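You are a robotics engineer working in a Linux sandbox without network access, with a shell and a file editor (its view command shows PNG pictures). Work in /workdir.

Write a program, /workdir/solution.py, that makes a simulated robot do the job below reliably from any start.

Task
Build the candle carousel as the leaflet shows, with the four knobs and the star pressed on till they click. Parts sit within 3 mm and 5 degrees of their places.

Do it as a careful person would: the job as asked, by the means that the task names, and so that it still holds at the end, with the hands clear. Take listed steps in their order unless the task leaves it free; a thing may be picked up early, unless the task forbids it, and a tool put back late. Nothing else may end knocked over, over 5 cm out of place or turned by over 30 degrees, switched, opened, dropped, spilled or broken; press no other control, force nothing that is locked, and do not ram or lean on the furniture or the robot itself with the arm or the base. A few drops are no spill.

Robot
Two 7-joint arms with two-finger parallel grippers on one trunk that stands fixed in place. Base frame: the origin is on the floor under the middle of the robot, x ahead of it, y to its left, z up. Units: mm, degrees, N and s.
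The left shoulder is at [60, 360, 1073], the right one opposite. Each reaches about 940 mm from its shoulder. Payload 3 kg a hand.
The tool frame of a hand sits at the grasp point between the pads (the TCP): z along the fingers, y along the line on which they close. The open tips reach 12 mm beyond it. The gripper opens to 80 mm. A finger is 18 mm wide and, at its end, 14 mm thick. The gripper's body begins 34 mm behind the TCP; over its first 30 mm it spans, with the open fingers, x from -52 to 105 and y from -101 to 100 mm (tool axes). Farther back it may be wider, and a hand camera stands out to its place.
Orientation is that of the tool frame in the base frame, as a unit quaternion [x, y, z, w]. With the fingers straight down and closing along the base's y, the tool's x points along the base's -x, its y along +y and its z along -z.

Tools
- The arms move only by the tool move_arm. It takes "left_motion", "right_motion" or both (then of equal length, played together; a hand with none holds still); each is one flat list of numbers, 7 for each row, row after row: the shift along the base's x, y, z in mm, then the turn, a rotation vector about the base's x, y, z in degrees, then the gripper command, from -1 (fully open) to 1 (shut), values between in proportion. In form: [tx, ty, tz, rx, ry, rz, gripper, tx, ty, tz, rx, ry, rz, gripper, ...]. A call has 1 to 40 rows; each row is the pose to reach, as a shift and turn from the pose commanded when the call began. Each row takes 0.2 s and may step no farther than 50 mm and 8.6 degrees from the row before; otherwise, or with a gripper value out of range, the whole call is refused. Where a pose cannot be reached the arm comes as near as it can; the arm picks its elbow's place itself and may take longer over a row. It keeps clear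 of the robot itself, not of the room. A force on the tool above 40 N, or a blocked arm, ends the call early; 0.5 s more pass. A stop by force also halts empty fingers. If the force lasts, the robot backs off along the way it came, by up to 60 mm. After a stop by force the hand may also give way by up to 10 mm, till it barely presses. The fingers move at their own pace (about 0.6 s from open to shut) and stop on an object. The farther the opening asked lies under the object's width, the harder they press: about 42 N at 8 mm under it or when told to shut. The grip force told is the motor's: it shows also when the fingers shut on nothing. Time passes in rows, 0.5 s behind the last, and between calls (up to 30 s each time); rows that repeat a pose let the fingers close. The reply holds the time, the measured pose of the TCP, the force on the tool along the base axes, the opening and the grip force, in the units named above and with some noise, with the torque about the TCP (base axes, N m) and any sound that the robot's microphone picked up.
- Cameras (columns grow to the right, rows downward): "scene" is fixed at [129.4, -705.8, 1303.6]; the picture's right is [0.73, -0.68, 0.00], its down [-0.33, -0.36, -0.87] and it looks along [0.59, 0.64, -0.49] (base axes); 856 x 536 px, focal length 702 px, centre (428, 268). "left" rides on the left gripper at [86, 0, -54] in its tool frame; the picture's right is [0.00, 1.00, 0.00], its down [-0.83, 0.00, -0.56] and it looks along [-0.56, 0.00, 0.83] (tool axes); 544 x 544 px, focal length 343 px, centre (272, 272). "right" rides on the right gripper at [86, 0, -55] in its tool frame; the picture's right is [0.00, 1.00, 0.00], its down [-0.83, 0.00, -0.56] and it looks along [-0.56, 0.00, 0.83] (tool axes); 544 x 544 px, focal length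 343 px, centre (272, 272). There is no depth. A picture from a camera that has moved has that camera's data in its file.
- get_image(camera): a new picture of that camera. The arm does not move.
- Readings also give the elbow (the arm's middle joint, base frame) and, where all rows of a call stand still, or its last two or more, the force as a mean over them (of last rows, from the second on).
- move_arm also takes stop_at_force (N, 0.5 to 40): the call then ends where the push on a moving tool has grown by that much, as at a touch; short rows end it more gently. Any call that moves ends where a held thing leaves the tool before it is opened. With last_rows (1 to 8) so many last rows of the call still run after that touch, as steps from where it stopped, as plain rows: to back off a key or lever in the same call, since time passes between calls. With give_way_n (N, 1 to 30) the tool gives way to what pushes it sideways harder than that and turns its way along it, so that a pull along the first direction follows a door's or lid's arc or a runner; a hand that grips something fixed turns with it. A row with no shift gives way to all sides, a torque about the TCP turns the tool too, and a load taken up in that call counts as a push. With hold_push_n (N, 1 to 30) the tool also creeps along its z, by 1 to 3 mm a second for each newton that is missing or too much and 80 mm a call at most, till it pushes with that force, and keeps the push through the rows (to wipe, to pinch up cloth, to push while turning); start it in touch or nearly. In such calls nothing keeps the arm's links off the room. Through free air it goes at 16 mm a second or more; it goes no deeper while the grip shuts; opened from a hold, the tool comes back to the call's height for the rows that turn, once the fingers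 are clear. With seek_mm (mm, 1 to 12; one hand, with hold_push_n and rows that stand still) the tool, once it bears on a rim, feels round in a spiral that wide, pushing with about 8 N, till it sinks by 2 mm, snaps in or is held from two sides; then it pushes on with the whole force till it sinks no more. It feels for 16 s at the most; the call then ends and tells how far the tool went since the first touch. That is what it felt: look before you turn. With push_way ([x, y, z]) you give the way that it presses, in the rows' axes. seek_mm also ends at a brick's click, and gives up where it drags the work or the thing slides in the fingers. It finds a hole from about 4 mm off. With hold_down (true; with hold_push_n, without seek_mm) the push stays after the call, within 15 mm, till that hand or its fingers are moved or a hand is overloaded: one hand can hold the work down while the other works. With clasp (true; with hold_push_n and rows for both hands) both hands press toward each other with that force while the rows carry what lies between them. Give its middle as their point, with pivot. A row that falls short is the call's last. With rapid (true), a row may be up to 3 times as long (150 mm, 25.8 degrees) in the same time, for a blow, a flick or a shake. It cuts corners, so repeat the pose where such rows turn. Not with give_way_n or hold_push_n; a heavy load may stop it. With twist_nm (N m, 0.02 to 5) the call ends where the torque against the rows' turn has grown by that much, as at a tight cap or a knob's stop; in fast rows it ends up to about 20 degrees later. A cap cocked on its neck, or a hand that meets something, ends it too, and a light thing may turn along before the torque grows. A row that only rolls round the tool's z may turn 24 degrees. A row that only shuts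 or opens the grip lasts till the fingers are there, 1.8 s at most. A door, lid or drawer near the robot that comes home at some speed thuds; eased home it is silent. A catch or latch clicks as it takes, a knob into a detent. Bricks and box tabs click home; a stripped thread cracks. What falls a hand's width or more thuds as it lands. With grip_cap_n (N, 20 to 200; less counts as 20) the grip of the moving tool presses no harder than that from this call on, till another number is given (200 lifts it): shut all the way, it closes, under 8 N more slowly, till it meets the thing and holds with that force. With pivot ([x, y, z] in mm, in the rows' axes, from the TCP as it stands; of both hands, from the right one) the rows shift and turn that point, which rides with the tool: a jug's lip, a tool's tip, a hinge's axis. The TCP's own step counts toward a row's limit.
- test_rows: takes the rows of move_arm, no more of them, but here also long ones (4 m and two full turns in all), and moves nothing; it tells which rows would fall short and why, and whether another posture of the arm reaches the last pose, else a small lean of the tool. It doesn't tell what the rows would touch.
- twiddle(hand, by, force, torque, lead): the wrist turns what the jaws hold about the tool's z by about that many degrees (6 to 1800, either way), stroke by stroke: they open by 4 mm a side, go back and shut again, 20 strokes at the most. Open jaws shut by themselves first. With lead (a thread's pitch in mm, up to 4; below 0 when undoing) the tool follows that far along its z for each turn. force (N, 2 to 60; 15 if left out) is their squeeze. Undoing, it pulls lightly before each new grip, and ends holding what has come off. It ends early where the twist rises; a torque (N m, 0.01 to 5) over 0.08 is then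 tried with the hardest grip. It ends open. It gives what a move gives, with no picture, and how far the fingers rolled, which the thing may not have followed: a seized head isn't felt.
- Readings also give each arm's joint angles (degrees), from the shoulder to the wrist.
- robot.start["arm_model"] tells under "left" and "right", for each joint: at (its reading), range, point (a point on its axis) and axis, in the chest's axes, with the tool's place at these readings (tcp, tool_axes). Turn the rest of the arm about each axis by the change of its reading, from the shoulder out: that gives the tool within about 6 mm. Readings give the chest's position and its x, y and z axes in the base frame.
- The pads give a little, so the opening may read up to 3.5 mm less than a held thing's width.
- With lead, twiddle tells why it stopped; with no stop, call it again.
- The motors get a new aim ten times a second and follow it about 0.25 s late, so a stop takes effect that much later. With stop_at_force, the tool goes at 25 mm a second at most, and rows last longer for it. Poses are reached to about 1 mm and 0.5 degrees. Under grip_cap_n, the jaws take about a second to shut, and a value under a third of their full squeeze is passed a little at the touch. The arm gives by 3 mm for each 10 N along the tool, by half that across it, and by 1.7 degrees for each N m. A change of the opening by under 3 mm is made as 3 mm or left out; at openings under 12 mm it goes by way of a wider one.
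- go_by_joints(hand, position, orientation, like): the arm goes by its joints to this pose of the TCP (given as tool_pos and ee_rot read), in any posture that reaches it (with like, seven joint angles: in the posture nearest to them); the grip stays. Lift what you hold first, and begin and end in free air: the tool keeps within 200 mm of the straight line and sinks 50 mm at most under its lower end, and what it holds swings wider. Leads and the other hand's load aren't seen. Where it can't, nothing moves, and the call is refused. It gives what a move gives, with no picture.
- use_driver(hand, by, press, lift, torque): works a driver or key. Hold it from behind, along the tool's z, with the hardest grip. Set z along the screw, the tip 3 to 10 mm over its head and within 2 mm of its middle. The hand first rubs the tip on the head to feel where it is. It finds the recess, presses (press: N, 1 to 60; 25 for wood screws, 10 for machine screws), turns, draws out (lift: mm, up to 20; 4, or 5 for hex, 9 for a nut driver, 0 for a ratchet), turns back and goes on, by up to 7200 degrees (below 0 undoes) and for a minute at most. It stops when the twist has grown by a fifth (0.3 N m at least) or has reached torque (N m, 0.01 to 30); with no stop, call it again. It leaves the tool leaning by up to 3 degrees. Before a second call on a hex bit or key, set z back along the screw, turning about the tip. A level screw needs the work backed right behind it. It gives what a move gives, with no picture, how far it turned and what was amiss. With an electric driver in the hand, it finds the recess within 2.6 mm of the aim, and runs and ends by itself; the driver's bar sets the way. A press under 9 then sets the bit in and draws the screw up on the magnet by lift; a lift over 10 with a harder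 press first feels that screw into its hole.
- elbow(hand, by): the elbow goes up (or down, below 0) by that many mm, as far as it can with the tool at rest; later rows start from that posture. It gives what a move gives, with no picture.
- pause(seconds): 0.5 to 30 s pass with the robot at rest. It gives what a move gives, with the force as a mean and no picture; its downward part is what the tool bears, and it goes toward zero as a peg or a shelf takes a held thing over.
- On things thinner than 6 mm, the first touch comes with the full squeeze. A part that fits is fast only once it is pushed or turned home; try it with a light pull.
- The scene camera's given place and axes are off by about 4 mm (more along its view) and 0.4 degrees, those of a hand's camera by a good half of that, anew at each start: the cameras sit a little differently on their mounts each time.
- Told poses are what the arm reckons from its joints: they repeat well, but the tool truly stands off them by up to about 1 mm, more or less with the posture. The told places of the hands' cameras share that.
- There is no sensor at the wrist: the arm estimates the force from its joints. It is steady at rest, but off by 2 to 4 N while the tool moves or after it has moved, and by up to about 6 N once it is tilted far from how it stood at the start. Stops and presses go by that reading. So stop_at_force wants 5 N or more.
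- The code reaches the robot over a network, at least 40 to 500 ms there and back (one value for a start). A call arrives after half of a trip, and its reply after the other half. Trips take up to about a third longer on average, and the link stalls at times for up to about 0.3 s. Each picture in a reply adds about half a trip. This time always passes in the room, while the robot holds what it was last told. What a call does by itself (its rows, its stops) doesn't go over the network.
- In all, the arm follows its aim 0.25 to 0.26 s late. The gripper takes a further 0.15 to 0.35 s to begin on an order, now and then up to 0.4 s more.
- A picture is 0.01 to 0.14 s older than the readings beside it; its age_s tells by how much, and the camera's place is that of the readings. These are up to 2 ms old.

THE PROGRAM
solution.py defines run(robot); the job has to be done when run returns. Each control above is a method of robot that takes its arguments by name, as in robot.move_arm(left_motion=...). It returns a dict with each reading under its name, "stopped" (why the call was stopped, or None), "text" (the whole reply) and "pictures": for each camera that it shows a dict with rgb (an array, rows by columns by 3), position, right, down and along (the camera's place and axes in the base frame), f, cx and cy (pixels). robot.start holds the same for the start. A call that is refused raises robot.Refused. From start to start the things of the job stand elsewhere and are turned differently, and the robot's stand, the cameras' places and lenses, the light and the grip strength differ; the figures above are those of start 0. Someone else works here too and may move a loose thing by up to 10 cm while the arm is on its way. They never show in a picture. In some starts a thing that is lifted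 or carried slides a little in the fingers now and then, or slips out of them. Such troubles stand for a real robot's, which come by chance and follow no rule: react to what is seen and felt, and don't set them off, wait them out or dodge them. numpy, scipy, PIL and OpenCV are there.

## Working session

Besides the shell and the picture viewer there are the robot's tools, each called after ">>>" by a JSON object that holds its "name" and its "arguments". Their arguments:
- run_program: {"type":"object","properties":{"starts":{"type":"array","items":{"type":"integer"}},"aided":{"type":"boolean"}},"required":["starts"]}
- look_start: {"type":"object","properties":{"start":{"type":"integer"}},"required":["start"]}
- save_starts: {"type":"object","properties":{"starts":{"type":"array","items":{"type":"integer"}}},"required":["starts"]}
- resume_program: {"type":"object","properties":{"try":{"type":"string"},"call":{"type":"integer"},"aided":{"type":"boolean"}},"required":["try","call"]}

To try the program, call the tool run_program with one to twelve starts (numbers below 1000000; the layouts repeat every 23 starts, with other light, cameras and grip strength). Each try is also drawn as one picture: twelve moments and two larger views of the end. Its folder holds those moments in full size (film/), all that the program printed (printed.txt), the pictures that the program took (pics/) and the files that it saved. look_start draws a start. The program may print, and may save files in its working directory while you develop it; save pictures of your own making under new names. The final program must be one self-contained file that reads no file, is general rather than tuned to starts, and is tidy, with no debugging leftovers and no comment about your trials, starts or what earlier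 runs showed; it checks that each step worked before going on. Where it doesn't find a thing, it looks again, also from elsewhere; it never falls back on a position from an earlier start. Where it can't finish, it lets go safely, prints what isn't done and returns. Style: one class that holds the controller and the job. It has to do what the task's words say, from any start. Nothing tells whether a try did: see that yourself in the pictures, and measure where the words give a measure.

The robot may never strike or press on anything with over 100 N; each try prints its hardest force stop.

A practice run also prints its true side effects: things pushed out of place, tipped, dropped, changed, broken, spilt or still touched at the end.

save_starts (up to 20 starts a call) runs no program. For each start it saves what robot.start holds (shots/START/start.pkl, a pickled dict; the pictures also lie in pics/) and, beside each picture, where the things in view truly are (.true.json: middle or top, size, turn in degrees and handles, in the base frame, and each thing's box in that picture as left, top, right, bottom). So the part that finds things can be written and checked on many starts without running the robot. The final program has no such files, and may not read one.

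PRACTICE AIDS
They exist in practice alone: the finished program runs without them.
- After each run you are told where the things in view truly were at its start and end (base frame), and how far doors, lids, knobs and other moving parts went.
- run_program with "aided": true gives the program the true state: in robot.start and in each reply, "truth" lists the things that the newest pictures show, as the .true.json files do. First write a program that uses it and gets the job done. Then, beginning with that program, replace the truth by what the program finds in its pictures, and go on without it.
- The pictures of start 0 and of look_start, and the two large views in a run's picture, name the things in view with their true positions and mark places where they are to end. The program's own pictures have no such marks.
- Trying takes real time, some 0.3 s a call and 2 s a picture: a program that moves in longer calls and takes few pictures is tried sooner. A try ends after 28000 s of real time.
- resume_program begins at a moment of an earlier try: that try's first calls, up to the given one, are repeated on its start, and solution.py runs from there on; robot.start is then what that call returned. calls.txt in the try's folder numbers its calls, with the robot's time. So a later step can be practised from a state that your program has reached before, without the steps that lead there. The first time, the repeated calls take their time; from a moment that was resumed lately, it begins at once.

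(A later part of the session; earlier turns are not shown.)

```bash
cd /workdir; sed -n 1,420p src/g_job.py
```

```text
# ---------------------------------------------------------------- the controller and the job

SEARCH_ORDER = ("turntable", "fan", "brace", "spindle", "pillar", "candle", "tree", "star", "knob")
SURVEYS = ([(570, 460, 0), (720, 460, -15), (720, 260, 0), (570, 260, 0), (570, 60, 10), (720, 60, 0)],
           [(540, 520, -35), (660, 560, -60), (700, 340, -50), (560, 180, 40), (690, 150, 50), (600, -20, 30)])
SEEN, SURE = 0.28, 0.45
REST_JOINTS = [0, -25, 0, 147, 0, 58, 0]


def among(thing, things):
    return any(thing is other for other in things)


class Carousel:
    """Finds the parts and puts them together with both arms."""

    def __init__(self, robot):
        self.robot, self.reading = robot, robot.start
        self.hands = [self.make_hand("left", 1), self.make_hand("right", -1)]
        self.shoulders = [hand.shoulder for hand in self.hands]
        self.things, self.holders, self.doubted, self.tried = [], [], [], []
        self.ground = Record(floor=np.full(MAP_SIZE[::-1], TABLE, np.float32), leaflet=None)
        self.base_in_reach, self.unchecked, self.snapped, self.early_moves = False, [], False, 0

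    def make_hand(self, name, side):
        start = self.robot.start
        hand = Record(name=name, side=side, opening=80.0, held=None, mount=None, balance=None,
                      rest=pose((450, 450 * side, 1050)) @ DOWN,
                      shoulder=np.add(start["chest position"], start["arm_model"][name]["point"][0]))
        hand.camera_offset = start["pictures"][name]["position"] - (self.tool(hand) @ CAMERA)[:3, 3]
        return hand

    # ------------------------------------------------------------ what stands where

    def all_of(self, kind):
        return [thing for thing in self.things if thing.kind == kind]

    def base(self):
        if not self.all_of("base"):
            raise RuntimeError("the base cannot be found")
        return self.all_of("base")[0]

    def seated(self, kind):
        return [thing for thing in self.all_of(kind) if thing.seat is not None]

    def placed(self, *without):
        return [(PARTS[thing.kind].shape, thing.pose) for thing in self.things if not among(thing, without)]

    def heights(self, *without):
        return height_map(self.ground.floor, self.placed(*without) + self.holders)

    def footing(self):
        """The heights on which a loose part may come to rest."""
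        return height_map(self.ground.floor, [(PARTS[thing.kind].shape, thing.pose) for thing in self.assembly()])

    def seat_pose(self, kind, seat):
        return (self.seated("turntable")[0] if kind == "tree" else self.base()).pose @ PARTS[kind].seats[seat]

    def free_seats(self, kind):
        taken = [thing.seat for thing in self.seated(kind)]
        return [seat for seat in range(len(PARTS[kind].seats)) if seat not in taken]

    def carry_along(self, things, change):
        for thing in things:
            thing.pose = change @ thing.pose

    def assembly(self):
        return [thing for thing in self.things if thing.seat is not None]

    def forget(self, thing):
        self.things = [other for other in self.things if other is not thing]

    def foreseen(self, kind, base_pose):
        """The job as it will stand when the turn of a kind of part has come."""
        later, earlier = copy(self), list(PARTS)[:list(PARTS).index(kind)]
        later.things = [Record(kind="base", pose=base_pose, seat=0)]
        later.things += [thing for thing in self.things if thing.kind not in earlier]
        for name in earlier[1:]:
            later.things += [Record(kind=name, pose=later.seat_pose(name, seat), seat=seat) for seat in later.free_seats(name)]
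        return later

    def doubt(self, thing, why):
        """Gives up a step because of a part, which then has to be found anew."""
        self.doubted.append(thing)
        raise RuntimeError(f"the {thing.kind} {why}")

    # ------------------------------------------------------------ moving

    def tool(self, hand):
        return pose(self.reading[hand.name + "_tool_pos"], Rotation.from_quat(self.reading[hand.name + "_ee_rot"]).as_matrix())

    def width(self, hand):
        return self.reading[hand.name + "_grip_width"]

    def off(self, hand, goal):
        return length(self.tool(hand)[:3, 3] - goal[:3, 3])

    def listen(self, reply):
        self.snapped |= any(sound in reply.get("heard", "") for sound in ("snap", "click"))

    def follow(self, hand, tools, **guard):
        """Plays tool poses as rows. Tells whether it got through them without being stopped."""
        while tools:
            start, rows = self.tool(hand), []
            tools = between(start, tools[0], 45, 7.5) + tools[1:]
            for tool in tools[:40]:
                turn = turn_of(tool[:3, :3] @ start[:3, :3].T)
                if length(turn) > 100:
                    break
                rows += [*(tool[:3, 3] - start[:3, 3]), *turn, 1 - hand.opening / 40]
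            self.reading = self.robot.move_arm(**{hand.name + "_motion": [float(value) for value in rows]}, **guard)
            self.listen(self.reading)
            if hand.held and self.width(hand) < 0.8:
                kind, hand.held = hand.held.kind, None
                raise RuntimeError(f"the {kind} slipped out of the hand")
            if self.reading["stopped"]:
                return False
            tools = tools[len(rows) // 7:]
        return True

    def slide(self, hand, goal, step=20.0, **guard):
        return self.follow(hand, between(self.tool(hand), goal, step, step / 3) + [goal], **guard)

    def feel_to(self, hand, goal, slow_from=12.0, force=7.0):
        """Goes to a pose, slowly at the end, and stops at a touch. Tells whether it touched nothing."""
        way = between(self.tool(hand), goal, 1.25, 1.0)
        quick = max(len(way) - int(slow_from / 1.25), 0)
        return self.follow(hand, way[3:quick:4] + way[quick:] + [goal], stop_at_force=force)

    def rise(self, hand, height, step=12.0):
        self.slide(hand, shifted(self.tool(hand), height * UP), step)

    def set_opening(self, hand, opening):
        hand.opening = opening
        self.follow(hand, [self.tool(hand)] * 3)

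    def bulk(self, hand):
        """Points on the hand and on what it holds, in the tool frame, with room for that to slide down."""
        points = hand_points(int(max(hand.opening, self.width(hand))))
        if not hand.held:
            return points
        skin = apply(hand.held.pose, PARTS[hand.held.kind].shape.skin)
        return np.vstack([points, skin, skin + (0, 0, 16)])

    def elbow_swing(self, hand):
        return abs(self.reading[hand.name + "_joint angles"][2])

    def transit(self, hand, goal):
        """Goes over everything to where the way down to a pose begins. Tells whether the arm got there."""
        way = route(hand.shoulder, self.heights(), self.tool(hand), goal, self.bulk(hand))
        if not self.follow(hand, way + way[-1:]):
            raise RuntimeError(f"the {hand.name} arm was stopped on its way")
        return self.off(hand, way[-1]) < 4 and length(turn_of(inverse(way[-1]) @ self.tool(hand))) < 3

    def park(self, hand):
        """Takes a hand out of the way, in a plain posture: over many moves an arm wanders to where its joints run out."""
        there = self.off(hand, hand.rest) < 20 or self.transit(hand, hand.rest)
        if not there or self.elbow_swing(hand) > 20:
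            self.reading = self.robot.go_by_joints(hand=hand.name, position=hand.rest[:3, 3].tolist(),
                                                   orientation=[0, 1, 0, 0], like=REST_JOINTS)

    def travel(self, hand, goal):
        """A transit for which the other hand first makes room. If it falls short, it is made anew from rest."""
        self.park(self.hands[1] if hand is self.hands[0] else self.hands[0])
        if not self.transit(hand, goal):
            self.park(hand)
            if not self.transit(hand, goal):
                raise RuntimeError(f"the {hand.name} arm did not reach its pose")
        if self.elbow_swing(hand) > 40:
            self.reading = self.robot.elbow(hand=hand.name, by=300)

    # ------------------------------------------------------------ looking

    def picture(self, hand):
        reply = self.robot.get_image(camera=hand.name)
        self.listen(reply)
        return reply["pictures"][hand.name]

    def view_of(self, hand, picture):
        tool = shifted(told_pose(picture), -hand.camera_offset) @ inverse(CAMERA)
        view = make_view(picture, tool @ hand.mount, tool, self.width(hand))
        if hand.balance:
            add_colours(view, hand.balance)
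        return view

    def look(self, hand):
        return self.view_of(hand, self.picture(hand))

    def survey(self, stations):
        """Views of the whole table. The first ones also give each camera's mount and colour cast."""
        views = []
        for hand in self.hands:
            hand.opening, pictures = 80.0, []
            for x, y, azimuth in stations:
                self.travel(hand, pose((x, hand.side * y + 30, 990)) @ hand_turn(hand.side * azimuth, 0))
                pictures.append(self.picture(hand))
            if hand.mount is None:
                hand.mount = camera_mount(pictures)
                hand.balance = colour_balance([self.view_of(hand, picture) for picture in pictures])
            views += [self.view_of(hand, picture) for picture in pictures]
        return views

    def take_stock(self):
        """Checks the parts that are known and finds the others, with a second round of views if some are missing."""
        views, known = [], [thing for thing in self.things if thing.seat is None and not among(thing, self.doubted)]
        for stations in SURVEYS:
            views += self.survey(stations)
            self.ground, self.things = read_table(views, self.ground), self.assembly()
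            self.find_base(views)
            self.things += known
            exposed = () if self.seated("brace") else ("tree", "candle", "pillar")
            for thing in [thing for thing in self.things if thing.seat is None or thing.kind in exposed]:
                if not self.still_there(thing, views):
                    self.forget(thing)
                    self.unchecked += [thing] * (thing.seat is not None)
            for thing in self.unchecked:
                if thing.seat in self.free_seats(thing.kind):
                    thing.pose = self.seat_pose(thing.kind, thing.seat)
                    self.check_seat(thing)
            for kind in SEARCH_ORDER:
                self.add_found(kind, views)
            if all(len(self.all_of(kind)) >= len(PARTS[kind].seats) for kind in PARTS):
                break
        if not self.holders:
            self.holders = [(PARTS[thing.kind].holder, pose(thing.pose[:3, 3])) for thing in self.things
                            if PARTS[thing.kind].holder and thing.seat is None and thing.pose[2, 2] > 0.9]

    def still_there(self, thing, views):
        """Whether the views show a part where it was, or hide that place."""
        middle = apply(thing.pose, PARTS[thing.kind].shape.middle)
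        result = measure(thing.kind, thing.pose, best_views(views, middle, 4), beside(self.placed(thing), middle))
        return result.share > 0.22 or result.seen < 60

    def find_base(self, views):
        """Finds the base, and with it whatever has been put on it."""
        starts = [where for _, where in search("base", (0,), views, (), *SEARCH_BOX, 2)]
        last, load, results = self.base().pose if self.things else np.eye(4), self.placed()[1:], []
        for start in starts + [last] * bool(self.things):
            start = max(start @ turns_about(4), key=lambda turned: turned[:3, 0] @ last[:3, 0])
            others = [(shape, start @ inverse(last) @ where) for shape, where in load]
            results.append(measure("base", start, best_views(views, start[:3, 3], 4), others))
        best = max(results, key=lambda result: result.score, default=None)
        if best and best.share > 0.22:
            self.things = self.things or [Record(kind="base", pose=last, seat=0)]
            self.carry_along(self.things, best.pose @ inverse(last))

    def add_found(self, kind, views):
        """Parts that come in holders are looked for upright first."""
        this = PARTS[kind]
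        for tilts in dict.fromkeys([(0,) if this.holder else this.tilts, this.tilts]):
            lacking = len(this.seats) - len(self.all_of(kind))
            if lacking > 0:
                found = find(kind, tilts, views, self.placed(), self.ground, self.footing(), lacking)
                found.sort(key=lambda result: sum(length((result.pose - thing.pose)[:3, 3]) < 20 for thing in self.doubted)
                           - result.trust)
                self.things += [Record(kind=kind, pose=result.pose, seat=None) for result in found[:lacking]]

    def look_at(self, point):
        """Two close views of a point, by the hand that gets them best."""
        top, views = self.heights(), []
        options = [(outlooks(hand.shoulder, top, point), hand) for hand in self.hands]
        best, hand = min(options, key=lambda option: option[0].cost)
        hand.opening = 80.0
        for tool in sorted(best.tools, key=lambda tool: self.off(hand, tool)):
            self.travel(hand, tool)
            views.append(self.look(hand))
        return views

    def search_carousel(self, kind):
        """Looks all round the carousel for a part that has fallen onto it and may lie askew there."""
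        place, views = self.base().pose[:3, 3], []
        for arm, azimuth in ((0, -20), (0, -110), (1, 70), (1, 160)):
            self.hands[arm].opening = 80.0
            self.travel(self.hands[arm], pose(place + 110 * UP) @ hand_turn(azimuth, 0) @ pose((60, 0, -165)))
            views.append(self.look(self.hands[arm]))
        found = find_fallen(kind, views, self.placed(), self.ground, self.footing(), place)
        self.things += [Record(kind=kind, pose=result.pose, seat=None) for result in found[:1]]

    def inspect(self, thing):
        """Measures a loose part from close by. Where the views leave doubt, they are searched around its place."""
        kind, this, floor = thing.kind, PARTS[thing.kind], self.footing()
        for _ in range(3):
            middle = apply(thing.pose, this.shape.middle)
            views, others = self.look_at(middle), self.placed(thing)
            result = measure_closely(kind, thing.pose, views, others, floor)
            if result.share < SURE and thing.seat is None:
                box = box_around(middle, 110 if result.share < SEEN else 35)
                found = [measure_closely(kind, option.pose, views, others, floor) for option
                         in find(kind, this.tilts, views, others, self.ground, floor, 1, box)[:1] if option.trust > 0.9]
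                result = max([result] + found, key=lambda option: option.share)
            if result.share < SEEN:
                break
            where = rested(kind, result.pose, floor) if this.topples else result.pose
            self.carry_along(self.assembly() if kind == "base" else [thing], where @ inverse(thing.pose))
            if length(apply(where, this.shape.middle) - middle) < 30:
                return
        self.doubt(thing, "is not where it was")

    def measure_held(self, hand, view, bumped=False):
        """Corrects where the held part sits between the pads, and tells whether it was seen there. One view shows
        a swing poorly, so only a much better fit counts as one, unless the part has bumped into something."""
        held, this = hand.held, PARTS[hand.held.kind]
        across, results = view.tool[:3, 1], []
        steady = (0.8, 0.3, 2.5, 0.3, 1.5) if held.move.style.lying else (0.3, 0.3, 2.5, 0.3, 0.4)
        for slid, swung in product((0, 5, 10, 15, 21), (0, -12, 12, -24, 24)):
            start = shifted(view.tool @ pose(turn=(0, swung, 0)) @ held.pose, -slid * UP)
            axes = np.column_stack([unit(np.cross(across, start[:3, 2])), across, start[:3, 2]])
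            slack = (*((1.5, 0.3, 2.5, 0.5, 4) if swung else steady), 3 if this.period else 0.01)
            result = fit(this.shape, start, [view], slack, (), (7, 4, 2, 1.0), apply(inverse(start), view.tool[:3, 3]), axes)
            handicap = 0.05 * bool(slid) + (0.08 if bumped else 0.18) * bool(swung)
            results.append((result.score - handicap * result.seen, result))
        result = max(results, key=lambda pair: pair[0])[1]
        if result.share > SEEN:
            held.pose = inverse(view.tool) @ result.pose
            view.blockers.append((this.shape, result.pose))
        return result.share > SEEN

    def follow_base(self, view):
        """Follows the base, and all that is on it, if a view shows it shifted a little."""
        base, shape, others = self.base(), PARTS["base"].shape, self.placed(self.base())
        rough = max((fit(shape, level(base.pose, yaw), [view], (5, 5, 0.02, 0.01, 0.01, 5), others, (reach, 5, 2.5))
                     for yaw, reach in ((0, 5), (0, 16), (-5, 12), (5, 12))), key=lambda option: option.score)
        result = fit(shape, rough.pose, [view], (3, 3, 3, 0.01, 0.01, 2), others, (6, 3, 1.8, 1.0))
        if result.share > SEEN:
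            self.carry_along(self.assembly(), level(result.pose) @ inverse(base.pose))
        return result.share > SEEN or result.seen < 300

    def shift_of(self, group, frame, views):
        """How views show a group of seated parts to be shifted, and turned about the spindle."""
        spins = group[0].kind in ("turntable", "fan")
        shape = make_shape(*[moved(piece, inverse(frame) @ thing.pose)
                             for thing in group for piece in PARTS[thing.kind].shape.pieces])
        result = max((fit(shape, frame @ standing((0, 0, 0), yaw), views, (0.8, 0.8, 0.5, 0.5, 0.5, 6 if spins else 0.7),
                          self.placed(*group), pivot=(0, 0, 0)) for yaw in (range(-27, 28, 9) if spins else (0,))),
                     key=lambda option: option.score)
        return result.pose @ inverse(frame) if result.share > SEEN else np.eye(4)

    def follow_turntable(self, views):
        group = self.seated("turntable") + self.seated("tree")
        self.carry_along(group, self.shift_of(group, group[0].pose, views))

    def measure_seat(self, kind, seat, view):
        """The seat's pose as its host shows it. A flat view does not tell how far off the host is."""
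        if not self.follow_base(view):
            raise RuntimeError("the base is not where it was")
        if kind == "tree":
            self.follow_turntable([view])
        hosts, expected = self.seated(PARTS[kind].host), self.seat_pose(kind, seat)
        if hosts[0].kind in ("base", "turntable"):
            return expected
        seen = self.shift_of(hosts, hosts[0].pose if len(hosts) == 1 else self.base().pose, [view]) @ expected
        sight = unit(expected[:3, 3] - view.pose[:3, 3])
        return seen if sight[2] < -0.5 else shifted(seen, sight * (sight @ (expected - seen)[:3, 3]))

    def stands_at(self, thing, views):
        """How far above its seat the views show a part, or None if it is not there. Its turn is taken from them."""
        if thing.kind == "tree":
            self.follow_turntable(views)
        this, others = PARTS[thing.kind], self.placed(thing)
        starts = [(height, 0) for height in np.arange(0, min(this.entry, 21), 4)]
        starts += [(0, yaw) for yaw in range(12, this.period if this.yaws > 4 else 0, 12)]
        results = []
        for height, yaw in starts:
            result = fit(this.shape, thing.pose @ standing(height * UP, yaw), views,
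                         (2, 2, 2, 1.5, 1.5, 8 if this.period else 0.01), others, (7, 4, 2, 1.0))
            results.append((result.score - (0.03 * result.seen if height else 0), result))
        result = max(results, key=lambda pair: pair[0])[1]
        error = inverse(thing.pose) @ result.pose
        if result.share < SEEN or length(error[:2, 3]) > 6 or angle(error[:3, 2], UP) > 7:
            return None
        thing.pose = thing.pose @ standing((0, 0, 0), heading(error[:3, 0]))
        return error[2, 3]

    # ------------------------------------------------------------ taking and placing

    def pick(self, thing, move):
        """Takes a part, after a last look from right above it. For a lying part the fingers feel for the floor."""
        hand, shape = self.hands[move.arm], PARTS[thing.kind].shape
        hand.opening, grasp = move.style.opening, move.start @ move.style.grasp
        self.travel(hand, shifted(grasp, 20 * UP))
        centre = apply(inverse(thing.pose), grasp[:3, 3])
        result = fit(shape, thing.pose, [self.look(hand)], (1, 1, 0.1, 0.3, 0.3, 0.3), self.placed(thing), pivot=centre)
        shift = apply(result.pose, centre) - grasp[:3, 3]
        if result.seen > 80 and (result.share < SEEN * 0.7 or length(shift) > 6):
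            self.doubt(thing, "has been moved")
        if result.share > SEEN:
            grasp = shifted(grasp, grasp[:3, 1] * (shift @ grasp[:3, 1]))
        self.feel_to(hand, shifted(grasp, -4 * move.style.lying * UP), force=6)
        if self.short_of(hand, grasp) > 3:
            self.doubt(thing, "cannot be got at")
        self.set_opening(hand, 0.0)
        if not -2.6 < self.width(hand) - move.style.width < 2.5:
            self.doubt(thing, "did not come between the fingers")
        self.forget(thing)
        where = inverse(shifted(grasp, self.short_of(hand, grasp) * UP)) @ grasp @ inverse(move.style.grasp)
        hand.held = Record(kind=thing.kind, pose=where, move=move)
        return hand

    def let_go(self, hand):
        """Opens the fingers and tells where that leaves the part."""
        held, hand.held = hand.held, None
        where = self.tool(hand) @ held.pose
        self.set_opening(hand, held.move.style.opening)
        return where

    def set_down(self, hand, goal):
        kind = hand.held.kind
        self.travel(hand, shifted(goal @ inverse(hand.held.pose), 10 * UP))
        self.measure_held(hand, self.look(hand))
        self.feel_to(hand, shifted(goal @ inverse(hand.held.pose), -1.0 * UP), force=6.0)
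        where = self.let_go(hand)
        if angle(where[:3, 2], UP) < 25:
            where = pose(where[:3, 3], swing(where[:3, 2], UP)) @ pose(turn=where[:3, :3])
        self.things.append(Record(kind=kind, pose=where, seat=None))
        self.rise(hand, 40)

    def tool_for(self, hand, seat_pose, like):
        """The tool pose that puts the held part on a seat, turned about as in the pose like."""
```

```bash
cd /workdir; sed -n 420,690p src/g_job.py
```

```text
        """The tool pose that puts the held part on a seat, turned about as in the pose like."""
        yaws = PARTS[hand.held.kind].yaws
        yaw = heading((inverse(seat_pose) @ like @ hand.held.pose)[:3, 0])
        return seat_pose @ standing((0, 0, 0), yaw if yaws > 4 else round(yaw / 90) * 90) @ inverse(hand.held.pose)

    def short_of(self, hand, tool):
        return self.tool(hand)[2, 3] - tool[2, 3]

    def push(self, hand, *forces):
        """Pushes straight down with each force in turn, unless the part has snapped in."""
        for force in forces:
            if not self.snapped:
                bearing = max(self.reading[hand.name + "_force"][2], 0)
                self.feel_to(hand, shifted(self.tool(hand), -(force + 10) * UP), slow_from=50, force=max(force - bearing, 5))

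    def enter(self, hand, tool):
        """Lowers the held part onto its seat, feels round for the hole if need be, and pushes it home. A knob or star
        that was taken lying would swing in the fingers, so it is only set on, and is tried nearer and farther."""
        this = PARTS[hand.held.kind]
        caught = 16 if hand.held.kind == "brace" else this.entry - 4.5
        gingerly = this.clicks and hand.held.move.style.lying
        for farther in (0, 2.2, -2.2) if gingerly else (0,):
            aim = shifted(tool, farther * unit(np.cross(tool[:3, 1], UP)))
            self.feel_to(hand, shifted(aim, (this.entry + 7) * UP), slow_from=0)
            self.feel_to(hand, shifted(aim, -4 * UP), slow_from=min(this.entry + 12, 45))
            if self.short_of(hand, aim) > min(caught, 9.5) and not (self.snapped or gingerly):
                self.follow(hand, [self.tool(hand)] * 2, hold_push_n=12, push_way=[0, 0, -1], seek_mm=4)
            if self.short_of(hand, aim) < caught:
                self.push(hand, *(() if gingerly else this.pushes))
                return True
            self.rise(hand, 18)
        return False

    def insert(self, hand, move):
        """Puts the held part on its seat, with a new look at both before each try."""
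        kind, this = hand.held.kind, PARTS[hand.held.kind]
        tool = move.goal @ inverse(hand.held.pose)
        self.travel(hand, shifted(tool, (this.entry + 28) * UP))
        for attempt in range(4):
            self.feel_to(hand, shifted(tool, (this.entry + (16 if attempt else 28)) * UP), slow_from=0)
            view = self.look(hand)
            if not self.measure_held(hand, view, bumped=attempt > 0):
                raise RuntimeError(f"the {kind} has turned in the hand")
            tool = self.tool_for(hand, self.measure_seat(kind, move.seat, view), tool)
            if side_room(room_over(self.heights()), spread([tool], hand_points(move.style.opening)))[0] < 0:
                raise RuntimeError(f"the {kind} has slid too far in the hand")
            if self.enter(hand, tool):
                return
        raise RuntimeError(f"the {kind} does not go on")

    def seat_part(self, hand, move):
        """Brings the held part home and makes sure that it is."""
        thing = Record(kind=hand.held.kind, pose=move.goal, seat=move.seat, home=False)
        self.unchecked.append(thing)
        self.snapped = False
        self.insert(hand, move)
        seat = self.seat_pose(thing.kind, thing.seat)
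        thing.pose = seat @ standing((0, 0, 0), heading((inverse(seat) @ self.let_go(hand))[:3, 0]))
        self.rise(hand, 45)
        view, expected, thing.home = self.look(hand), self.base().pose, self.snapped
        self.follow_base(view)
        self.carry_along([thing], self.base().pose @ inverse(expected))
        if not self.check_seat(thing, [view]):
            raise RuntimeError(f"the {thing.kind} is not in its seat")

    def check_seat(self, thing, views=()):
        """Whether a part is in the seat that it was brought to. It is home once it has clicked or, if it has no
        catch, once it is seen to be down. Till then it gets up to two pushes."""
        this = PARTS[thing.kind]
        self.things.append(thing)
        for pushes in range(3):
            height = self.stands_at(thing, views) if views and not pushes else None
            if height is None or height > 2.5:
                height = self.stands_at(thing, self.look_at(apply(thing.pose, this.shape.middle)))
            if height is None:
                self.forget(thing)
                return False
            thing.home = thing.home if this.clicks else height < 2.5
            if this.lying and not thing.home and pushes < 2:
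                thing.home = self.press_on_top(thing, height)
            if thing.home:
                break
        self.unchecked = [other for other in self.unchecked if (other.kind, other.seat) != (thing.kind, thing.seat)]
        return True

    def press_on_top(self, thing, height):
        """Presses a part into its seat with the tips of the shut fingers. Tells whether it clicked."""
        this = PARTS[thing.kind]
        top = apply(thing.pose, (this.shape.skin[:, 2].max() + max(height, 0)) * UP)
        tools = np.array([pose(top) @ hand_turn(azimuth, tilt) @ pose((0, 0, -12))
                          for azimuth, tilt in product(range(0, 360, 15), (0, 10, 20))])
        cost = effort(self.shoulders, room_over(self.heights(thing)), tools, 0)
        arm, best = np.unravel_index(cost.argmin(), cost.shape)
        hand, self.snapped = self.hands[arm], False
        if cost.min() < np.inf:
            hand.opening = 0.0
            self.travel(hand, shifted(tools[best], 15 * UP))
            self.feel_to(hand, shifted(tools[best], -6 * UP), slow_from=20)
            self.push(hand, *this.pushes)
            self.rise(hand, 25)
        return self.snapped

    # ------------------------------------------------------------ the job

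    def spots_for(self, thing, top):
        """Free places to set a part down, outside the lane of the base."""
        base, bare = self.base().pose[:3, 3], self.ground.bare & (top == self.ground.floor)
        bare[cells(base - (0, 125, 0))[0]:cells(base + (0, 125, 0))[0]] = False
        return free_spots(bare, top, PARTS[thing.kind].shape.radius * 0.6, (620, base[1]), 20)

    def plan_for(self, thing, later=None):
        top, goals = self.heights(thing), (later or self).seat_goals(thing.kind)
        return plan(thing.kind, thing.pose, goals, self.spots_for(thing, top), self.shoulders, room_over(top, self.tried),
                    later and room_over(later.heights(thing)))

    def seat_goals(self, kind):
        """Goals in the free seats. Those behind the others, as seen from the arm, are cheaper."""
        shoulder = self.shoulders[0 if kind == "tree" else 1]
        away = {seat: length(self.seat_pose(kind, seat)[:2, 3] - shoulder[:2]) for seat in self.free_seats(kind)}
        return [(self.seat_pose(kind, seat) @ turn, (max(away.values()) - away[seat]) / 20, seat)
                for seat in away for turn in turns_about(PARTS[kind].yaws)]

    def shove(self, thing):
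        """Pushes a part that the fingers cannot get round into the open. Tells whether there was a way to."""
        push = plan_shove(thing.kind, thing.pose, self.ground.table, self.shoulders,
                          room_over(self.heights(thing), self.tried))
        if push.cost == np.inf:
            return False
        hand = self.hands[push.arm]
        hand.opening = 0.0
        self.tried.append(push.tool)
        self.travel(hand, shifted(push.tool, 20 * UP))
        if self.feel_to(hand, push.tool, force=6):
            self.feel_to(hand, shifted(push.tool, push.shift), slow_from=50, force=8)
            thing.pose = shifted(thing.pose, 0.8 * (self.tool(hand) - push.tool)[:3, 3] * (1, 1, 0))
        self.rise(hand, 30)
        return True

    def move_on(self, thing, later=None):
        """Brings a part into its seat, or a step nearer to it. Tells whether there was a way to."""
        move = self.plan_for(thing, later)
        if move.cost == np.inf:
            return self.shove(thing)
        self.tried.append(move.start @ move.style.grasp)
        hand = self.pick(thing, move)
        self.tried.append(move.goal @ move.style.grasp)
        self.rise(hand, 22, 5.0)
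        if move.seat is None:
            self.set_down(hand, move.goal)
        else:
            self.seat_part(hand, move)
            self.tried = []
        return True

    def advance(self, kind):
        """Goes on with the part of a kind that is the easiest to put in place."""
        if len(self.all_of(kind)) == len(self.seated(kind)):
            self.search_carousel(kind)
        loose = [thing for thing in self.all_of(kind) if thing.seat is None]
        if not loose:
            raise RuntimeError(f"a {kind} cannot be found")
        if len(loose) > 1:
            loose.sort(key=lambda thing: self.plan_for(thing).cost)
        self.inspect(loose[0])
        if not self.move_on(loose[0]):
            raise RuntimeError(f"there is no way to take the {kind}")

    def hemmed_in(self, thing, later):
        """Whether a part, turned a little either way, would later be much harder to get at than it is now."""
        turned = [standing(thing.pose[:3, 3], yaw) @ pose(turn=thing.pose[:3, :3]) for yaw in (-10, 0, 10)]
        now = access(thing.kind, [thing.pose], self.shoulders, room_over(self.heights(thing)))[0]
        return access(thing.kind, turned, self.shoulders, room_over(later.heights(thing))).max() >= max(now + 3, 9)

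    def bring_out(self):
        """Moves a knob or the star now if the grown carousel would be in the way of it. Tells whether it did."""
        for thing in [thing for thing in self.things if PARTS[thing.kind].clicks and self.early_moves < 6]:
            later = self.foreseen(thing.kind, self.base().pose)
            if self.hemmed_in(thing, later):
                self.inspect(thing)
                if self.hemmed_in(thing, later) and self.move_on(thing, later):
                    self.early_moves += 1
                    return True
        return False

    def working_place(self):
        """A place for the base near the table's front edge and clear of the mats."""
        place = self.base().pose[:3, 3]
        rows, columns = np.nonzero(depth_in(self.ground.table & (self.ground.floor == TABLE)) > 107)
        options = np.vstack([place_of(rows, columns), place[:2]])
        cost = abs(options[:, 0] - 640) + abs(options[:, 1] - place[1]) * 2
        return np.r_[options[cost.argmin()], place[2]]

    def clear_lane(self, goal):
        """Sets aside the parts that lie on the base or in its way."""
        lane = np.linspace(self.base().pose[:2, 3], goal[:2], 12)
        for thing in [thing for thing in self.things if PARTS[thing.kind].topples]:
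            points = apply(thing.pose, PARTS[thing.kind].shape.skin)
            gaps = np.linalg.norm(points[:, None, :2] - lane, axis=2).min(0)
            if gaps[0] < 95 or gaps.min() < min(107, gaps[0] - 1):
                self.inspect(thing)
                self.move_on(thing, self.foreseen(thing.kind, pose(goal, self.base().pose[:3, :3])))

    def draw_base_near(self):
        """Slides the base toward the table's front edge, so that both arms reach all round it."""
        base, goal = self.base(), self.working_place()
        self.clear_lane(goal)
        if length(goal - base.pose[:3, 3]) > 15:
            self.inspect(base)
            goals = [(pose(goal, base.pose[:3, :3]) @ turn, 0, 0) for turn in turns_about(4)]
            move = best_moves("base", [base.pose], goals, self.shoulders, room_over(self.heights(base)))[0]
            if move.cost < np.inf:
                hand = self.pick(base, move)
                self.rise(hand, 1.5)
                self.feel_to(hand, shifted(self.tool(hand), (goal - base.pose[:3, 3]) * (1, 1, 0)), force=12)
                self.feel_to(hand, shifted(self.tool(hand), -2 * UP))
                where = self.let_go(hand)
                base.pose = level(where)
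                self.things.insert(0, base)
                self.rise(hand, 30)
        self.inspect(base)
        self.base_in_reach = True

    def free_hands(self):
        """Puts back what a hand still holds, and opens fingers that are shut."""
        for hand in self.hands:
            if hand.held:
                self.set_down(hand, hand.held.move.start)
            elif hand.opening == 0:
                self.set_opening(hand, min(self.width(hand) + 12, 80))
                self.rise(hand, 30)

    def unfinished(self):
        return [kind for kind in PARTS if self.free_seats(kind)]

    def next_step(self, in_doubt):
        if in_doubt:
            self.free_hands()
            self.take_stock()
        if not self.base_in_reach:
            self.draw_base_near()
        for kind in self.unfinished()[:1]:
            if kind != "pillar" or self.seated(kind) or not self.bring_out():
                self.advance(kind)

    def attempt(self, step, *arguments):
        """Runs a step and tells whether it got through."""
        try:
            step(*arguments)
        except (RuntimeError, ValueError, self.robot.Refused) as hitch:
            print("Hitch:", hitch)
            return False
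        return True

    def build(self):
        """Works through the leaflet. After a hitch it takes stock again; it gives up where many tries bring nothing."""
        tries, went_well = np.zeros(1 + sum(len(this.seats) for this in PARTS.values()), int), False
        while self.unfinished() and tries[len(self.assembly())] < 12:
            tries[len(self.assembly())] += 1
            went_well = self.attempt(self.next_step, not went_well)
        self.attempt(self.free_hands)
        for hand in self.hands:
            self.attempt(self.park, hand)
        undone = self.unfinished() + [f"{thing.kind} (not quite home)" for thing in self.assembly()[1:] if not thing.home]
        print("Not done: " + ", ".join(undone) if undone else "The carousel is built.")


def run(robot):
    Carousel(robot).build()
```

```bash
cd /workdir; cat src/f_room.py
```

```text
# ---------------------------------------------------------------- the table as a map of heights

MAP_LOW, MAP_STEP, MAP_SIZE = np.array([400.0, -780.0]), 1.5, np.array([500, 1100])


def cells(points):
    """Row and column in the map."""
    index = np.clip(np.round((points[..., :2] - MAP_LOW) / MAP_STEP).astype(np.int32), 0, MAP_SIZE - 1)
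    return index[..., 1], index[..., 0]


def disc(radius):
    return cv2.getStructuringElement(cv2.MORPH_ELLIPSE, (2 * int(radius / MAP_STEP) + 1,) * 2)


def depth_in(mask):
    return np.minimum(cv2.distanceTransform(mask.astype(np.uint8), cv2.DIST_L2, 5), 200) * MAP_STEP


def place_of(rows, columns):
    return MAP_LOW + MAP_STEP * np.stack([columns, rows], -1)


def level(where, yaw=0.0):
    """A pose stood flat on the table, and turned by yaw."""
    return standing((*where[:2, 3], TABLE), heading(where[:3, 0]) + yaw)


def read_table(views, before):
    """The heights of mats, risers and leaflet, where mats and table lie bare, and the area of the table.
    The leaflet is read only once, before parts that are put up in front of it can hide it."""
    def layer(colour, height, least=0.5):
        return (colour_volume(views, (), colour, (*MAP_LOW, height), (*MAP_SIZE, 1), MAP_STEP)[0] > least).astype(np.uint8)

    def large(mask, area=15000):
        outlines = cv2.findContours(mask, cv2.RETR_EXTERNAL, cv2.CHAIN_APPROX_SIMPLE)[0]
        return [outline for outline in outlines if cv2.contourArea(outline) * MAP_STEP ** 2 > area]

    blue = cv2.morphologyEx(layer("blue", TABLE + MAT), cv2.MORPH_OPEN, disc(4))
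    wood = cv2.morphologyEx(layer("table", TABLE, 0.4), cv2.MORPH_OPEN, disc(6))
    mats, table = np.zeros_like(blue), np.zeros_like(blue)
    for outline in large(cv2.morphologyEx(blue, cv2.MORPH_CLOSE, disc(16))):
        cv2.fillConvexPoly(mats, np.round(cv2.boxPoints(cv2.minAreaRect(outline))).astype(np.int32), 1)
    for outline in large(cv2.morphologyEx(wood | mats, cv2.MORPH_CLOSE, disc(8))):
        cv2.fillConvexPoly(table, cv2.convexHull(outline), 1)
    risers = cv2.morphologyEx(layer("table", TABLE + 2 * MAT) * (depth_in(mats) > 6), cv2.MORPH_OPEN, disc(3))
    risers = cv2.drawContours(np.zeros_like(mats), large(risers, 480), -1, 1, cv2.FILLED)
    floor = TABLE + MAT * (mats + cv2.dilate(risers, disc(2)))

    white = cv2.morphologyEx(layer("white", TABLE + 2), cv2.MORPH_OPEN, disc(4))
    white[:, :cells(np.array([860.0, 0.0]))[1]] = 0
    behind = np.cumsum(np.maximum.accumulate(cv2.dilate(white, np.ones((21, 3), np.uint8)), axis=1), axis=1)
    leaflet = TABLE + np.minimum(2.2 * MAP_STEP * behind, 210)
    leaflet = leaflet if before.leaflet is None else before.leaflet
    return Record(floor=np.maximum(floor, leaflet).astype(np.float32), leaflet=leaflet, table=table > 0,
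                  bare=np.where(mats, blue, wood * (depth_in(1 - mats) > 4)) > 0)


def height_map(floor, placed):
    """The floor with (shape, pose) pairs on it. What overhangs counts as solid down to the floor."""
    top = floor.copy()
    for shape, where in placed:
        points = apply(where, np.vstack([shape.skin, shape.point]))
        np.maximum.at(top, cells(points), points[:, 2].astype(np.float32))
    return cv2.morphologyEx(top, cv2.MORPH_CLOSE, np.ones((7, 7), np.uint8))


def free_spots(bare, top, radius, near, most):
    """Places on bare mat or table with room for a part, spread out, the nearest first."""
    rows, columns = np.nonzero(depth_in(bare) > radius + 12)
    places, spots = np.column_stack([place_of(rows, columns), top[rows, columns]]), []
    while len(places) and len(spots) < most:
        spots.append(places[np.linalg.norm(places[:, :2] - near, axis=1).argmin()])
        places = places[np.linalg.norm(places - spots[-1], axis=1) > 45]
    return spots


# ---------------------------------------------------------------- room and reach for the hand

def frustum(near, far, step):
    """Points on a block between two rectangles (x from, x to, y from, y to, z), without its far face."""
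    near, far, points = np.array(near, float), np.array(far, float), []
    for share in np.linspace(0, 1, int(abs(far[4] - near[4]) / step) + 2):
        x0, x1, y0, y1, z = near + share * (far - near)
        xs, ys = (np.linspace(a, b, int((b - a) / step) + 2) for a, b in ((x0, x1), (y0, y1)))
        points += [(x, y, z) for x in xs for y in ys if not share or x in (xs[0], xs[-1]) or y in (ys[0], ys[-1])]
    return np.array(points)


@lru_cache(None)
def hand_points(opening):
    """Points on the fingers, the gripper's body, its camera and the wrist, in the tool frame."""
    finger = np.vstack([frustum((-10, 10, 0, 14, 12), (-10, 10, 0, 15, -7), 4),
                        frustum((-10, 10, 7, 15, -7), (-11, 11, 7, 27, -33), 5)]) + (0, opening / 2, 0)
    wrist = [(*radius * toward(a)[:2], z) for z, radius in zip(range(-100, -260, -14), [46] * 4 + [60] * 8)
             for a in range(0, 360, 12)]
    return np.vstack([finger, finger * (1, -1, 1), wrist,
                      frustum((-22, 22, -101, 101, -33), (-33, 33, -103, 103, -100), 7),
                      frustum((-53, -22, -16, 16, -45), (-53, -22, -16, 16, -90), 6),
                      frustum((70, 90, -22, 22, -43), (70, 106, -22, 22, -58), 6),
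                      frustum((26, 106, -22, 22, -58), (26, 100, -22, 22, -90), 7)]).astype(np.float32)


def spread(tools, points):
    """The points at each of many poses."""
    tools = np.asarray(tools, np.float32)
    return points.astype(np.float32) @ tools[:, :3, :3].transpose(0, 2, 1) + tools[:, None, :3, 3]


def arm_points(shoulder, tools):
    """For each tool pose, points on the underside of the wrist's housing and the forearm, with the elbow up."""
    z = tools[:, :3, 2]
    bend = tools[:, :3, 3] - 207 * z
    back = unit(unit(shoulder - bend) + 0.45 * UP)
    across = unit(np.cross(z, back))
    centres = [bend + 88 * np.cross(across, z) + aside * across + behind * back
               for aside, behind in ((-70, 0), (0, 0), (70, 0), (0, 110), (70, 110), (0, 220))]
    bowl = [radius * toward(azimuth) - depth * UP for radius, depth, step in ((0, 66, 360), (28, 58, 45), (55, 38, 24))
            for azimuth in range(0, 360, step)]
    return (np.stack(centres, 1)[:, :, None] + bowl).reshape(len(tools), -1, 3)


def room_over(top, shunned=()):
    """A height map with, for levels 3 mm apart, the sideways gap (in quarter mm) to whatever stands higher.
    shunned: tool poses that should not be used again if there are others."""
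    gaps = [cv2.convertScaleAbs(depth_in(top <= TABLE + 1 + 3 * k), alpha=4) for k in range(75)]
    return Record(top=top, gaps=np.array(gaps), shunned=shunned)


def side_room(room, world):
    """For each set of points, the gap between them and whatever stands higher than they do."""
    rows, columns = cells(world)
    above = (world[..., 2] - room.top[rows, columns]).min(1) > 0.6
    levels = np.clip(np.ceil((world[..., 2] - TABLE - 1) / 3).astype(np.int32), 0, len(room.gaps) - 1)
    return above * (room.gaps[levels, rows, columns].min(1) / 4 - 1)


def hand_turn(azimuth, tilt):
    """The fingers point along the azimuth, tilted from straight down; above 0 the camera is underneath."""
    return pose(turn=(0, 0, azimuth)) @ pose(turn=(0, -tilt, 0)) @ DOWN


def wrist_of(shoulder, tools):
    """For tool poses: how far the wrist is from the shoulder, and how far the hand is twisted outward."""
    x, z, place = tools[..., :3, 0], tools[..., :3, 2], tools[..., :3, 3] - shoulder
    flange = place - 207 * z
    stretch = np.linalg.norm(flange - 88 * unit(flange - (flange * z).sum(-1, keepdims=True) * z), axis=-1)
    level = x + x[..., 2:] / (1.001 - z[..., 2:]) * (z - UP)
    twist = np.degrees(np.arctan2(-level[..., 1], -level[..., 0]) - np.arctan2(flange[..., 1], flange[..., 0]))
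    return stretch, wrap(-np.sign(shoulder[1]) * twist - 45) + 45


def strain(shoulder, tools):
    """How awkward tool poses are for an arm and its camera: 0 at ease, infinite out of reach."""
    stretch, twist = wrist_of(shoulder, tools)
    outward = (tools[..., :2, 2] * unit(tools[..., :2, 3] - shoulder[:2])).sum(-1)
    cost = (np.maximum(stretch - 675, 0) / 20) ** 2 + (np.maximum(abs(twist - 20) - 30, 0) / 110) ** 2
    cost += 4 * (1 + tools[..., 2, 2]) + 2 * (tools[..., 2, 0] < -0.6)
    return np.where((stretch < 712) & (abs(twist - 45) < 150) & (outward < 0.68) & (tools[..., 2, 2] < -0.15), cost, np.inf)


def tightness(gap):
    return np.where(gap > 1.5, (np.maximum(11 - gap, 0) / 5) ** 2, np.inf)


def effort(shoulders, room, tools, opening):
    """For each arm and tool pose, how awkward and how tight it is."""
    cost = np.array([strain(shoulder, tools) for shoulder in shoulders])
    gap = np.where(np.isfinite(cost).any(0), np.inf, 0)
    for points in (hand_points(opening)[::9], hand_points(opening)):
        live = gap > 1.5
        if live.any():
            gap[live] = side_room(room, spread(tools[live], points))
    cost += tightness(gap)
    for shoulder, arm_cost in zip(shoulders, cost):
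        live = np.isfinite(arm_cost)
        if live.any():
            arm_cost[live] += tightness(side_room(room, arm_points(shoulder, tools[live])) / 3 - 3)
    for tool in room.shunned:
        cost += 2 * (np.linalg.norm((tools - tool) * (100, 100, 100, 2), axis=(1, 2)) < 45)
    return cost


def between(a, b, step, turn_step=7.5):
    """Poses on the straight way from a to b, without a."""
    turn = turn_of(b[:3, :3] @ a[:3, :3].T)
    count = int(max(length(b[:3, 3] - a[:3, 3]) / step, length(turn) / turn_step)) + 1
    return [pose(a[:3, 3] + share * (b[:3, 3] - a[:3, 3]), pose(turn=share * turn)[:3, :3] @ a[:3, :3])
            for share in np.arange(1, count + 1) / count]


def swept(shoulder, a, b):
    """Poses from a to b that twist the hand the way round that the wrist allows."""
    leans = [swing(-UP, end[:3, 2]) for end in (a, b)]
    first, last = (heading(-(pose(turn=-lean) @ end)[:3, 0]) for lean, end in zip(leans, (a, b)))
    twist = -np.sign(shoulder[1]) * (wrist_of(shoulder, b)[1] - wrist_of(shoulder, a)[1])
    twist += wrap(last - first - twist)
    count = int(max(length(b[:3, 3] - a[:3, 3]) / 30, (abs(twist) + length(leans[1] - leans[0])) / 7.5)) + 1
    return [pose(a[:3, 3] + share * (b[:3, 3] - a[:3, 3]), leans[0] + share * (leans[1] - leans[0]))
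            @ hand_turn(first + share * twist, 0) for share in np.linspace(0, 1, count + 1)]


def lifts(shoulder, top, tools, points, margin=14.0):
    """How far each tool pose has to rise for the points and the arm to pass over everything."""
    world = np.concatenate([spread(tools, points), arm_points(shoulder, tools)], axis=1)
    return np.maximum((cv2.dilate(top, disc(margin + 4))[cells(world)] - world[..., 2]).max(1) + margin, 0)


def route(shoulder, top, a, b, points):
    """A way from a that first rises, then sinks, and passes over everything. It ends over b if b is not in the clear."""
    tools = np.array(swept(shoulder, a, b))
    need = lifts(shoulder, top, tools, points) + tools[:, 2, 3]
    end = pose((*b[:2, 3], need[-1]), b[:3, :3])
    need = ndimage.maximum_filter1d(need, 3)
    tools[:, 2, 3] = np.minimum(np.maximum.accumulate(need), np.maximum.accumulate(need[::-1])[::-1])
    stops = [a, tools[0], *tools, tools[-1], end]
    return [tool for here, there in zip(stops, stops[1:]) for tool in between(here, there, 36, 7.6)]


def outlooks(shoulder, top, point):
    """Two poses from which an arm's camera sees a point well from different sides, and their cost."""
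    tools = np.array([pose(point) @ hand_turn(azimuth, tilt) @ pose((0, 0, -65))
                      for azimuth, tilt in product(range(0, 360, 15), (-20, 0, 12, 24, 36))])
    rise = lifts(shoulder, top, tools, hand_points(80))
    tools[:, 2, 3] += rise
    eyes = unit((tools @ CAMERA)[:, :3, 3] - point)
    sight = point + eyes[:, None] * np.arange(30, 150, 4.0)[:, None]
    blocked = (cv2.dilate(top, disc(7))[cells(sight)] > sight[..., 2]).any(1)
    cost = strain(shoulder, tools) + rise / 25 + 5 * blocked
    pairs = cost[:, None] + cost + np.where(eyes @ eyes.T < 0.8, 0, 20)
    return Record(cost=pairs.min(), tools=tools[list(np.unravel_index(pairs.argmin(), pairs.shape))])


# ---------------------------------------------------------------- choosing grasps

@lru_cache(None)
def turns_about(count):
    return np.array([standing((0, 0, 0), 360 * k / count) for k in range(count)])


def grasp_styles(kind, where):
    """The ways to hold a part as it rests: the tool in the part's frame, and the turns of the part that suit it too."""
    this, tipped, styles = PARTS[kind], angle(where[:3, 2], UP), []
    lying = tipped > 45 and bool(this.lying)
    rolled = heading(where[2]) - 90 if this.period else 0
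    for hold in this.lying if lying else [this.upright]:
        frame = standing(hold.at, rolled) @ pose(turn=(-tipped, 0, 0)) if lying else pose(hold.at)
        deepest = apply(where, hold.at)[2] - apply(where, this.shape.skin)[:, 2].min() - 1.3 if lying else np.inf
        for azimuth, tilt, dip, aside in product(hold.azimuths, hold.tilts, hold.dips, hold.asides):
            turn = hand_turn(azimuth, tilt)
            grasp = frame @ shifted(turn, (aside, 0, 12 * abs(turn[2, 2]) + 10 * abs(turn[2, 0]) - min(dip, deepest)))
            for gap in (8.0, 4.5):
                opening = int(hold.width + 2 * gap)
                if distance(this.shape, apply(grasp, hand_points(opening))).min() > 0.7:
                    styles.append(Record(grasp=grasp, width=hold.width, opening=opening, turns=turns_about(hold.turns),
                                         lying=lying, cost=hold.price + (gap < 8) + 0.3 * (hold.dips[0] - dip + abs(aside))))
    return styles


def pick_costs(style, starts, shoulders, room):
    """The cost of a grasp for each arm, each start and each turn of the part."""
    tools = (np.array(starts)[:, None] @ style.turns).reshape(-1, 4, 4) @ style.grasp
    return style.cost + effort(shoulders, room, tools, style.opening).reshape(len(shoulders), len(starts), -1)


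def access(kind, starts, shoulders, room):
    """For each of some starts that rest alike, the cost of the easiest grasp."""
    return np.min([pick_costs(style, starts, shoulders, room).min((0, 2)) for style in grasp_styles(kind, starts[0])], axis=0)


def best_moves(kind, starts, goals, shoulders, room):
    """For each of some starts that rest alike, the cheapest move to one of the goals, each a (pose, price, seat).
    A lying star is held too weakly to be carried over the carousel, so it is stood up first."""
    best = [Record(cost=np.inf) for _ in starts]
    if kind == "star" and starts and starts[0][2, 2] < 0.7:
        goals = [goal for goal in goals if goal[2] is None]
    if not (starts and goals):
        return best
    ends, prices = np.array([goal[0] for goal in goals]), np.array([goal[1] for goal in goals])
    for style in grasp_styles(kind, starts[0]):
        picks = pick_costs(style, starts, shoulders, room)
        if not np.isfinite(picks).any():
            continue
        puts = effort(shoulders, room, ends @ style.grasp, style.opening) + prices
        for arm, i in np.ndindex(picks.shape[:2]):
            cost = picks[arm, i].min() + puts[arm].min()
            if cost < best[i].cost:
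                start, (goal, _, seat) = starts[i] @ style.turns[picks[arm, i].argmin()], goals[puts[arm].argmin()]
                best[i] = Record(cost=cost, arm=arm, style=style, start=start, goal=goal, seat=seat)
    return best


def set_downs(kind, rests, onward, leans, turns):
    """Goals for setting a part down on its way, priced by the onward move. It may be let go leaning a little."""
    shape = PARTS[kind].shape
    return [(shifted(rest @ turn @ resting(shape, lean), drop * UP), move.cost + 4 + lean / 10 + drop / 2, None)
            for rest, move in zip(rests, onward) if move.cost < np.inf
            for turn, lean, drop in product(turns_about(turns), leans, (0, 3.5, 7) if kind == "knob" else (0, 3.5))]


def cheapest(options):
    return min(options, key=lambda option: option.cost)


def plan(kind, start, goals, spots, shoulders, room, later=None):
    """The next move for a part: to one of the goals, or else to a spot from which it gets there more easily.
    later: the room that there will be when its turn comes, if that is not now."""
    def best(ends):
        return best_moves(kind, [start], ends, shoulders, room)[0]

    def by_way_of(rests, leans, turns):
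        return set_downs(kind, rests, best_moves(kind, rests, goals, shoulders, later or room), leans, turns)

    this, move, stands = PARTS[kind], best([] if later else goals), []
    if move.cost > 7 and this.topples is not None:
        stands = by_way_of([standing(spot) for spot in spots], {0, this.topples / 2, this.topples}, 24)
        move = cheapest([move, best(stands)])
    if move.cost > 10 and this.lying:
        goals, flat = goals + stands[::5], resting(this.shape, this.tilts[len(this.tilts) // 2])
        rests = [standing(spot, yaw) @ flat for spot in spots[::3] for yaw in range(0, 360, 30)]
        move = cheapest([move, best(by_way_of(rests, {0}, 1))])
    return move


def tools_behind(skin, way):
    """Tool poses with the shut fingers just behind a part that is to be pushed one way, and the price of each."""
    low, high, tools, prices = skin[:, 2].min(), skin[:, 2].max(), [], []
    for azimuth, tilt in product(range(0, 360, 30), (0, -32, 32)):
        turn = hand_turn(azimuth, tilt)
        tips = apply(turn, hand_points(0))
        for height in np.arange(low + 2.5, high - 3, 2.0):
            lift = (height - tips[:, 2].min()) * UP
            face, foot = skin[skin[:, 2] > height + 1], tips[tips[:, 2] + lift[2] < high + 1]
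            place = (face.mean(0) - foot.mean(0)) * (1, 1, 0)
            place += way * ((face @ way).min() - ((foot + place) @ way).max() - 4)
            tools += [shifted(turn, place + lift + aside * np.cross(way, UP)) for aside in (0, -6, 6)]
            prices += [(height - low) / 5 + aside for aside in (0, 1.5, 1.5)]
    return np.array(tools), np.array(prices)


def plan_shove(kind, start, table, shoulders, room):
    """A push with the shut fingers that gets a part out of a corner: the arm, the first tool pose and the shift."""
    skin, inland, options = apply(start, PARTS[kind].shape.skin), depth_in(table), [Record(cost=np.inf)]
    ways = [toward(azimuth) for azimuth in range(0, 360, 20)]
    for way, onward in zip(ways, access(kind, [shifted(start, 30 * way) for way in ways], shoulders, room)):
        path = skin + way * np.arange(0, 41, 5)[:, None, None] + 2 * UP
        blocked = (room.top[cells(path)] > path[..., 2]).mean(1)
        if blocked.max() > blocked[0] + 0.01 or blocked[-1] > 0.01 or inland[cells(path[-1])].min() < 25:
            continue
        tools, prices = tools_behind(skin, way)
        cost = prices + np.max([effort(shoulders, room, pose(gone * way) @ tools, 0) for gone in (0, 20, 40)], axis=0)
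        arm, best = np.unravel_index(cost.argmin(), cost.shape)
        cost = cost[arm, best] + min(onward, 20) - min(side_room(room, path[-1:])[0], 30) / 6
        options.append(Record(cost=cost, arm=arm, tool=tools[best], shift=40 * way))
    return cheapest(options)
```

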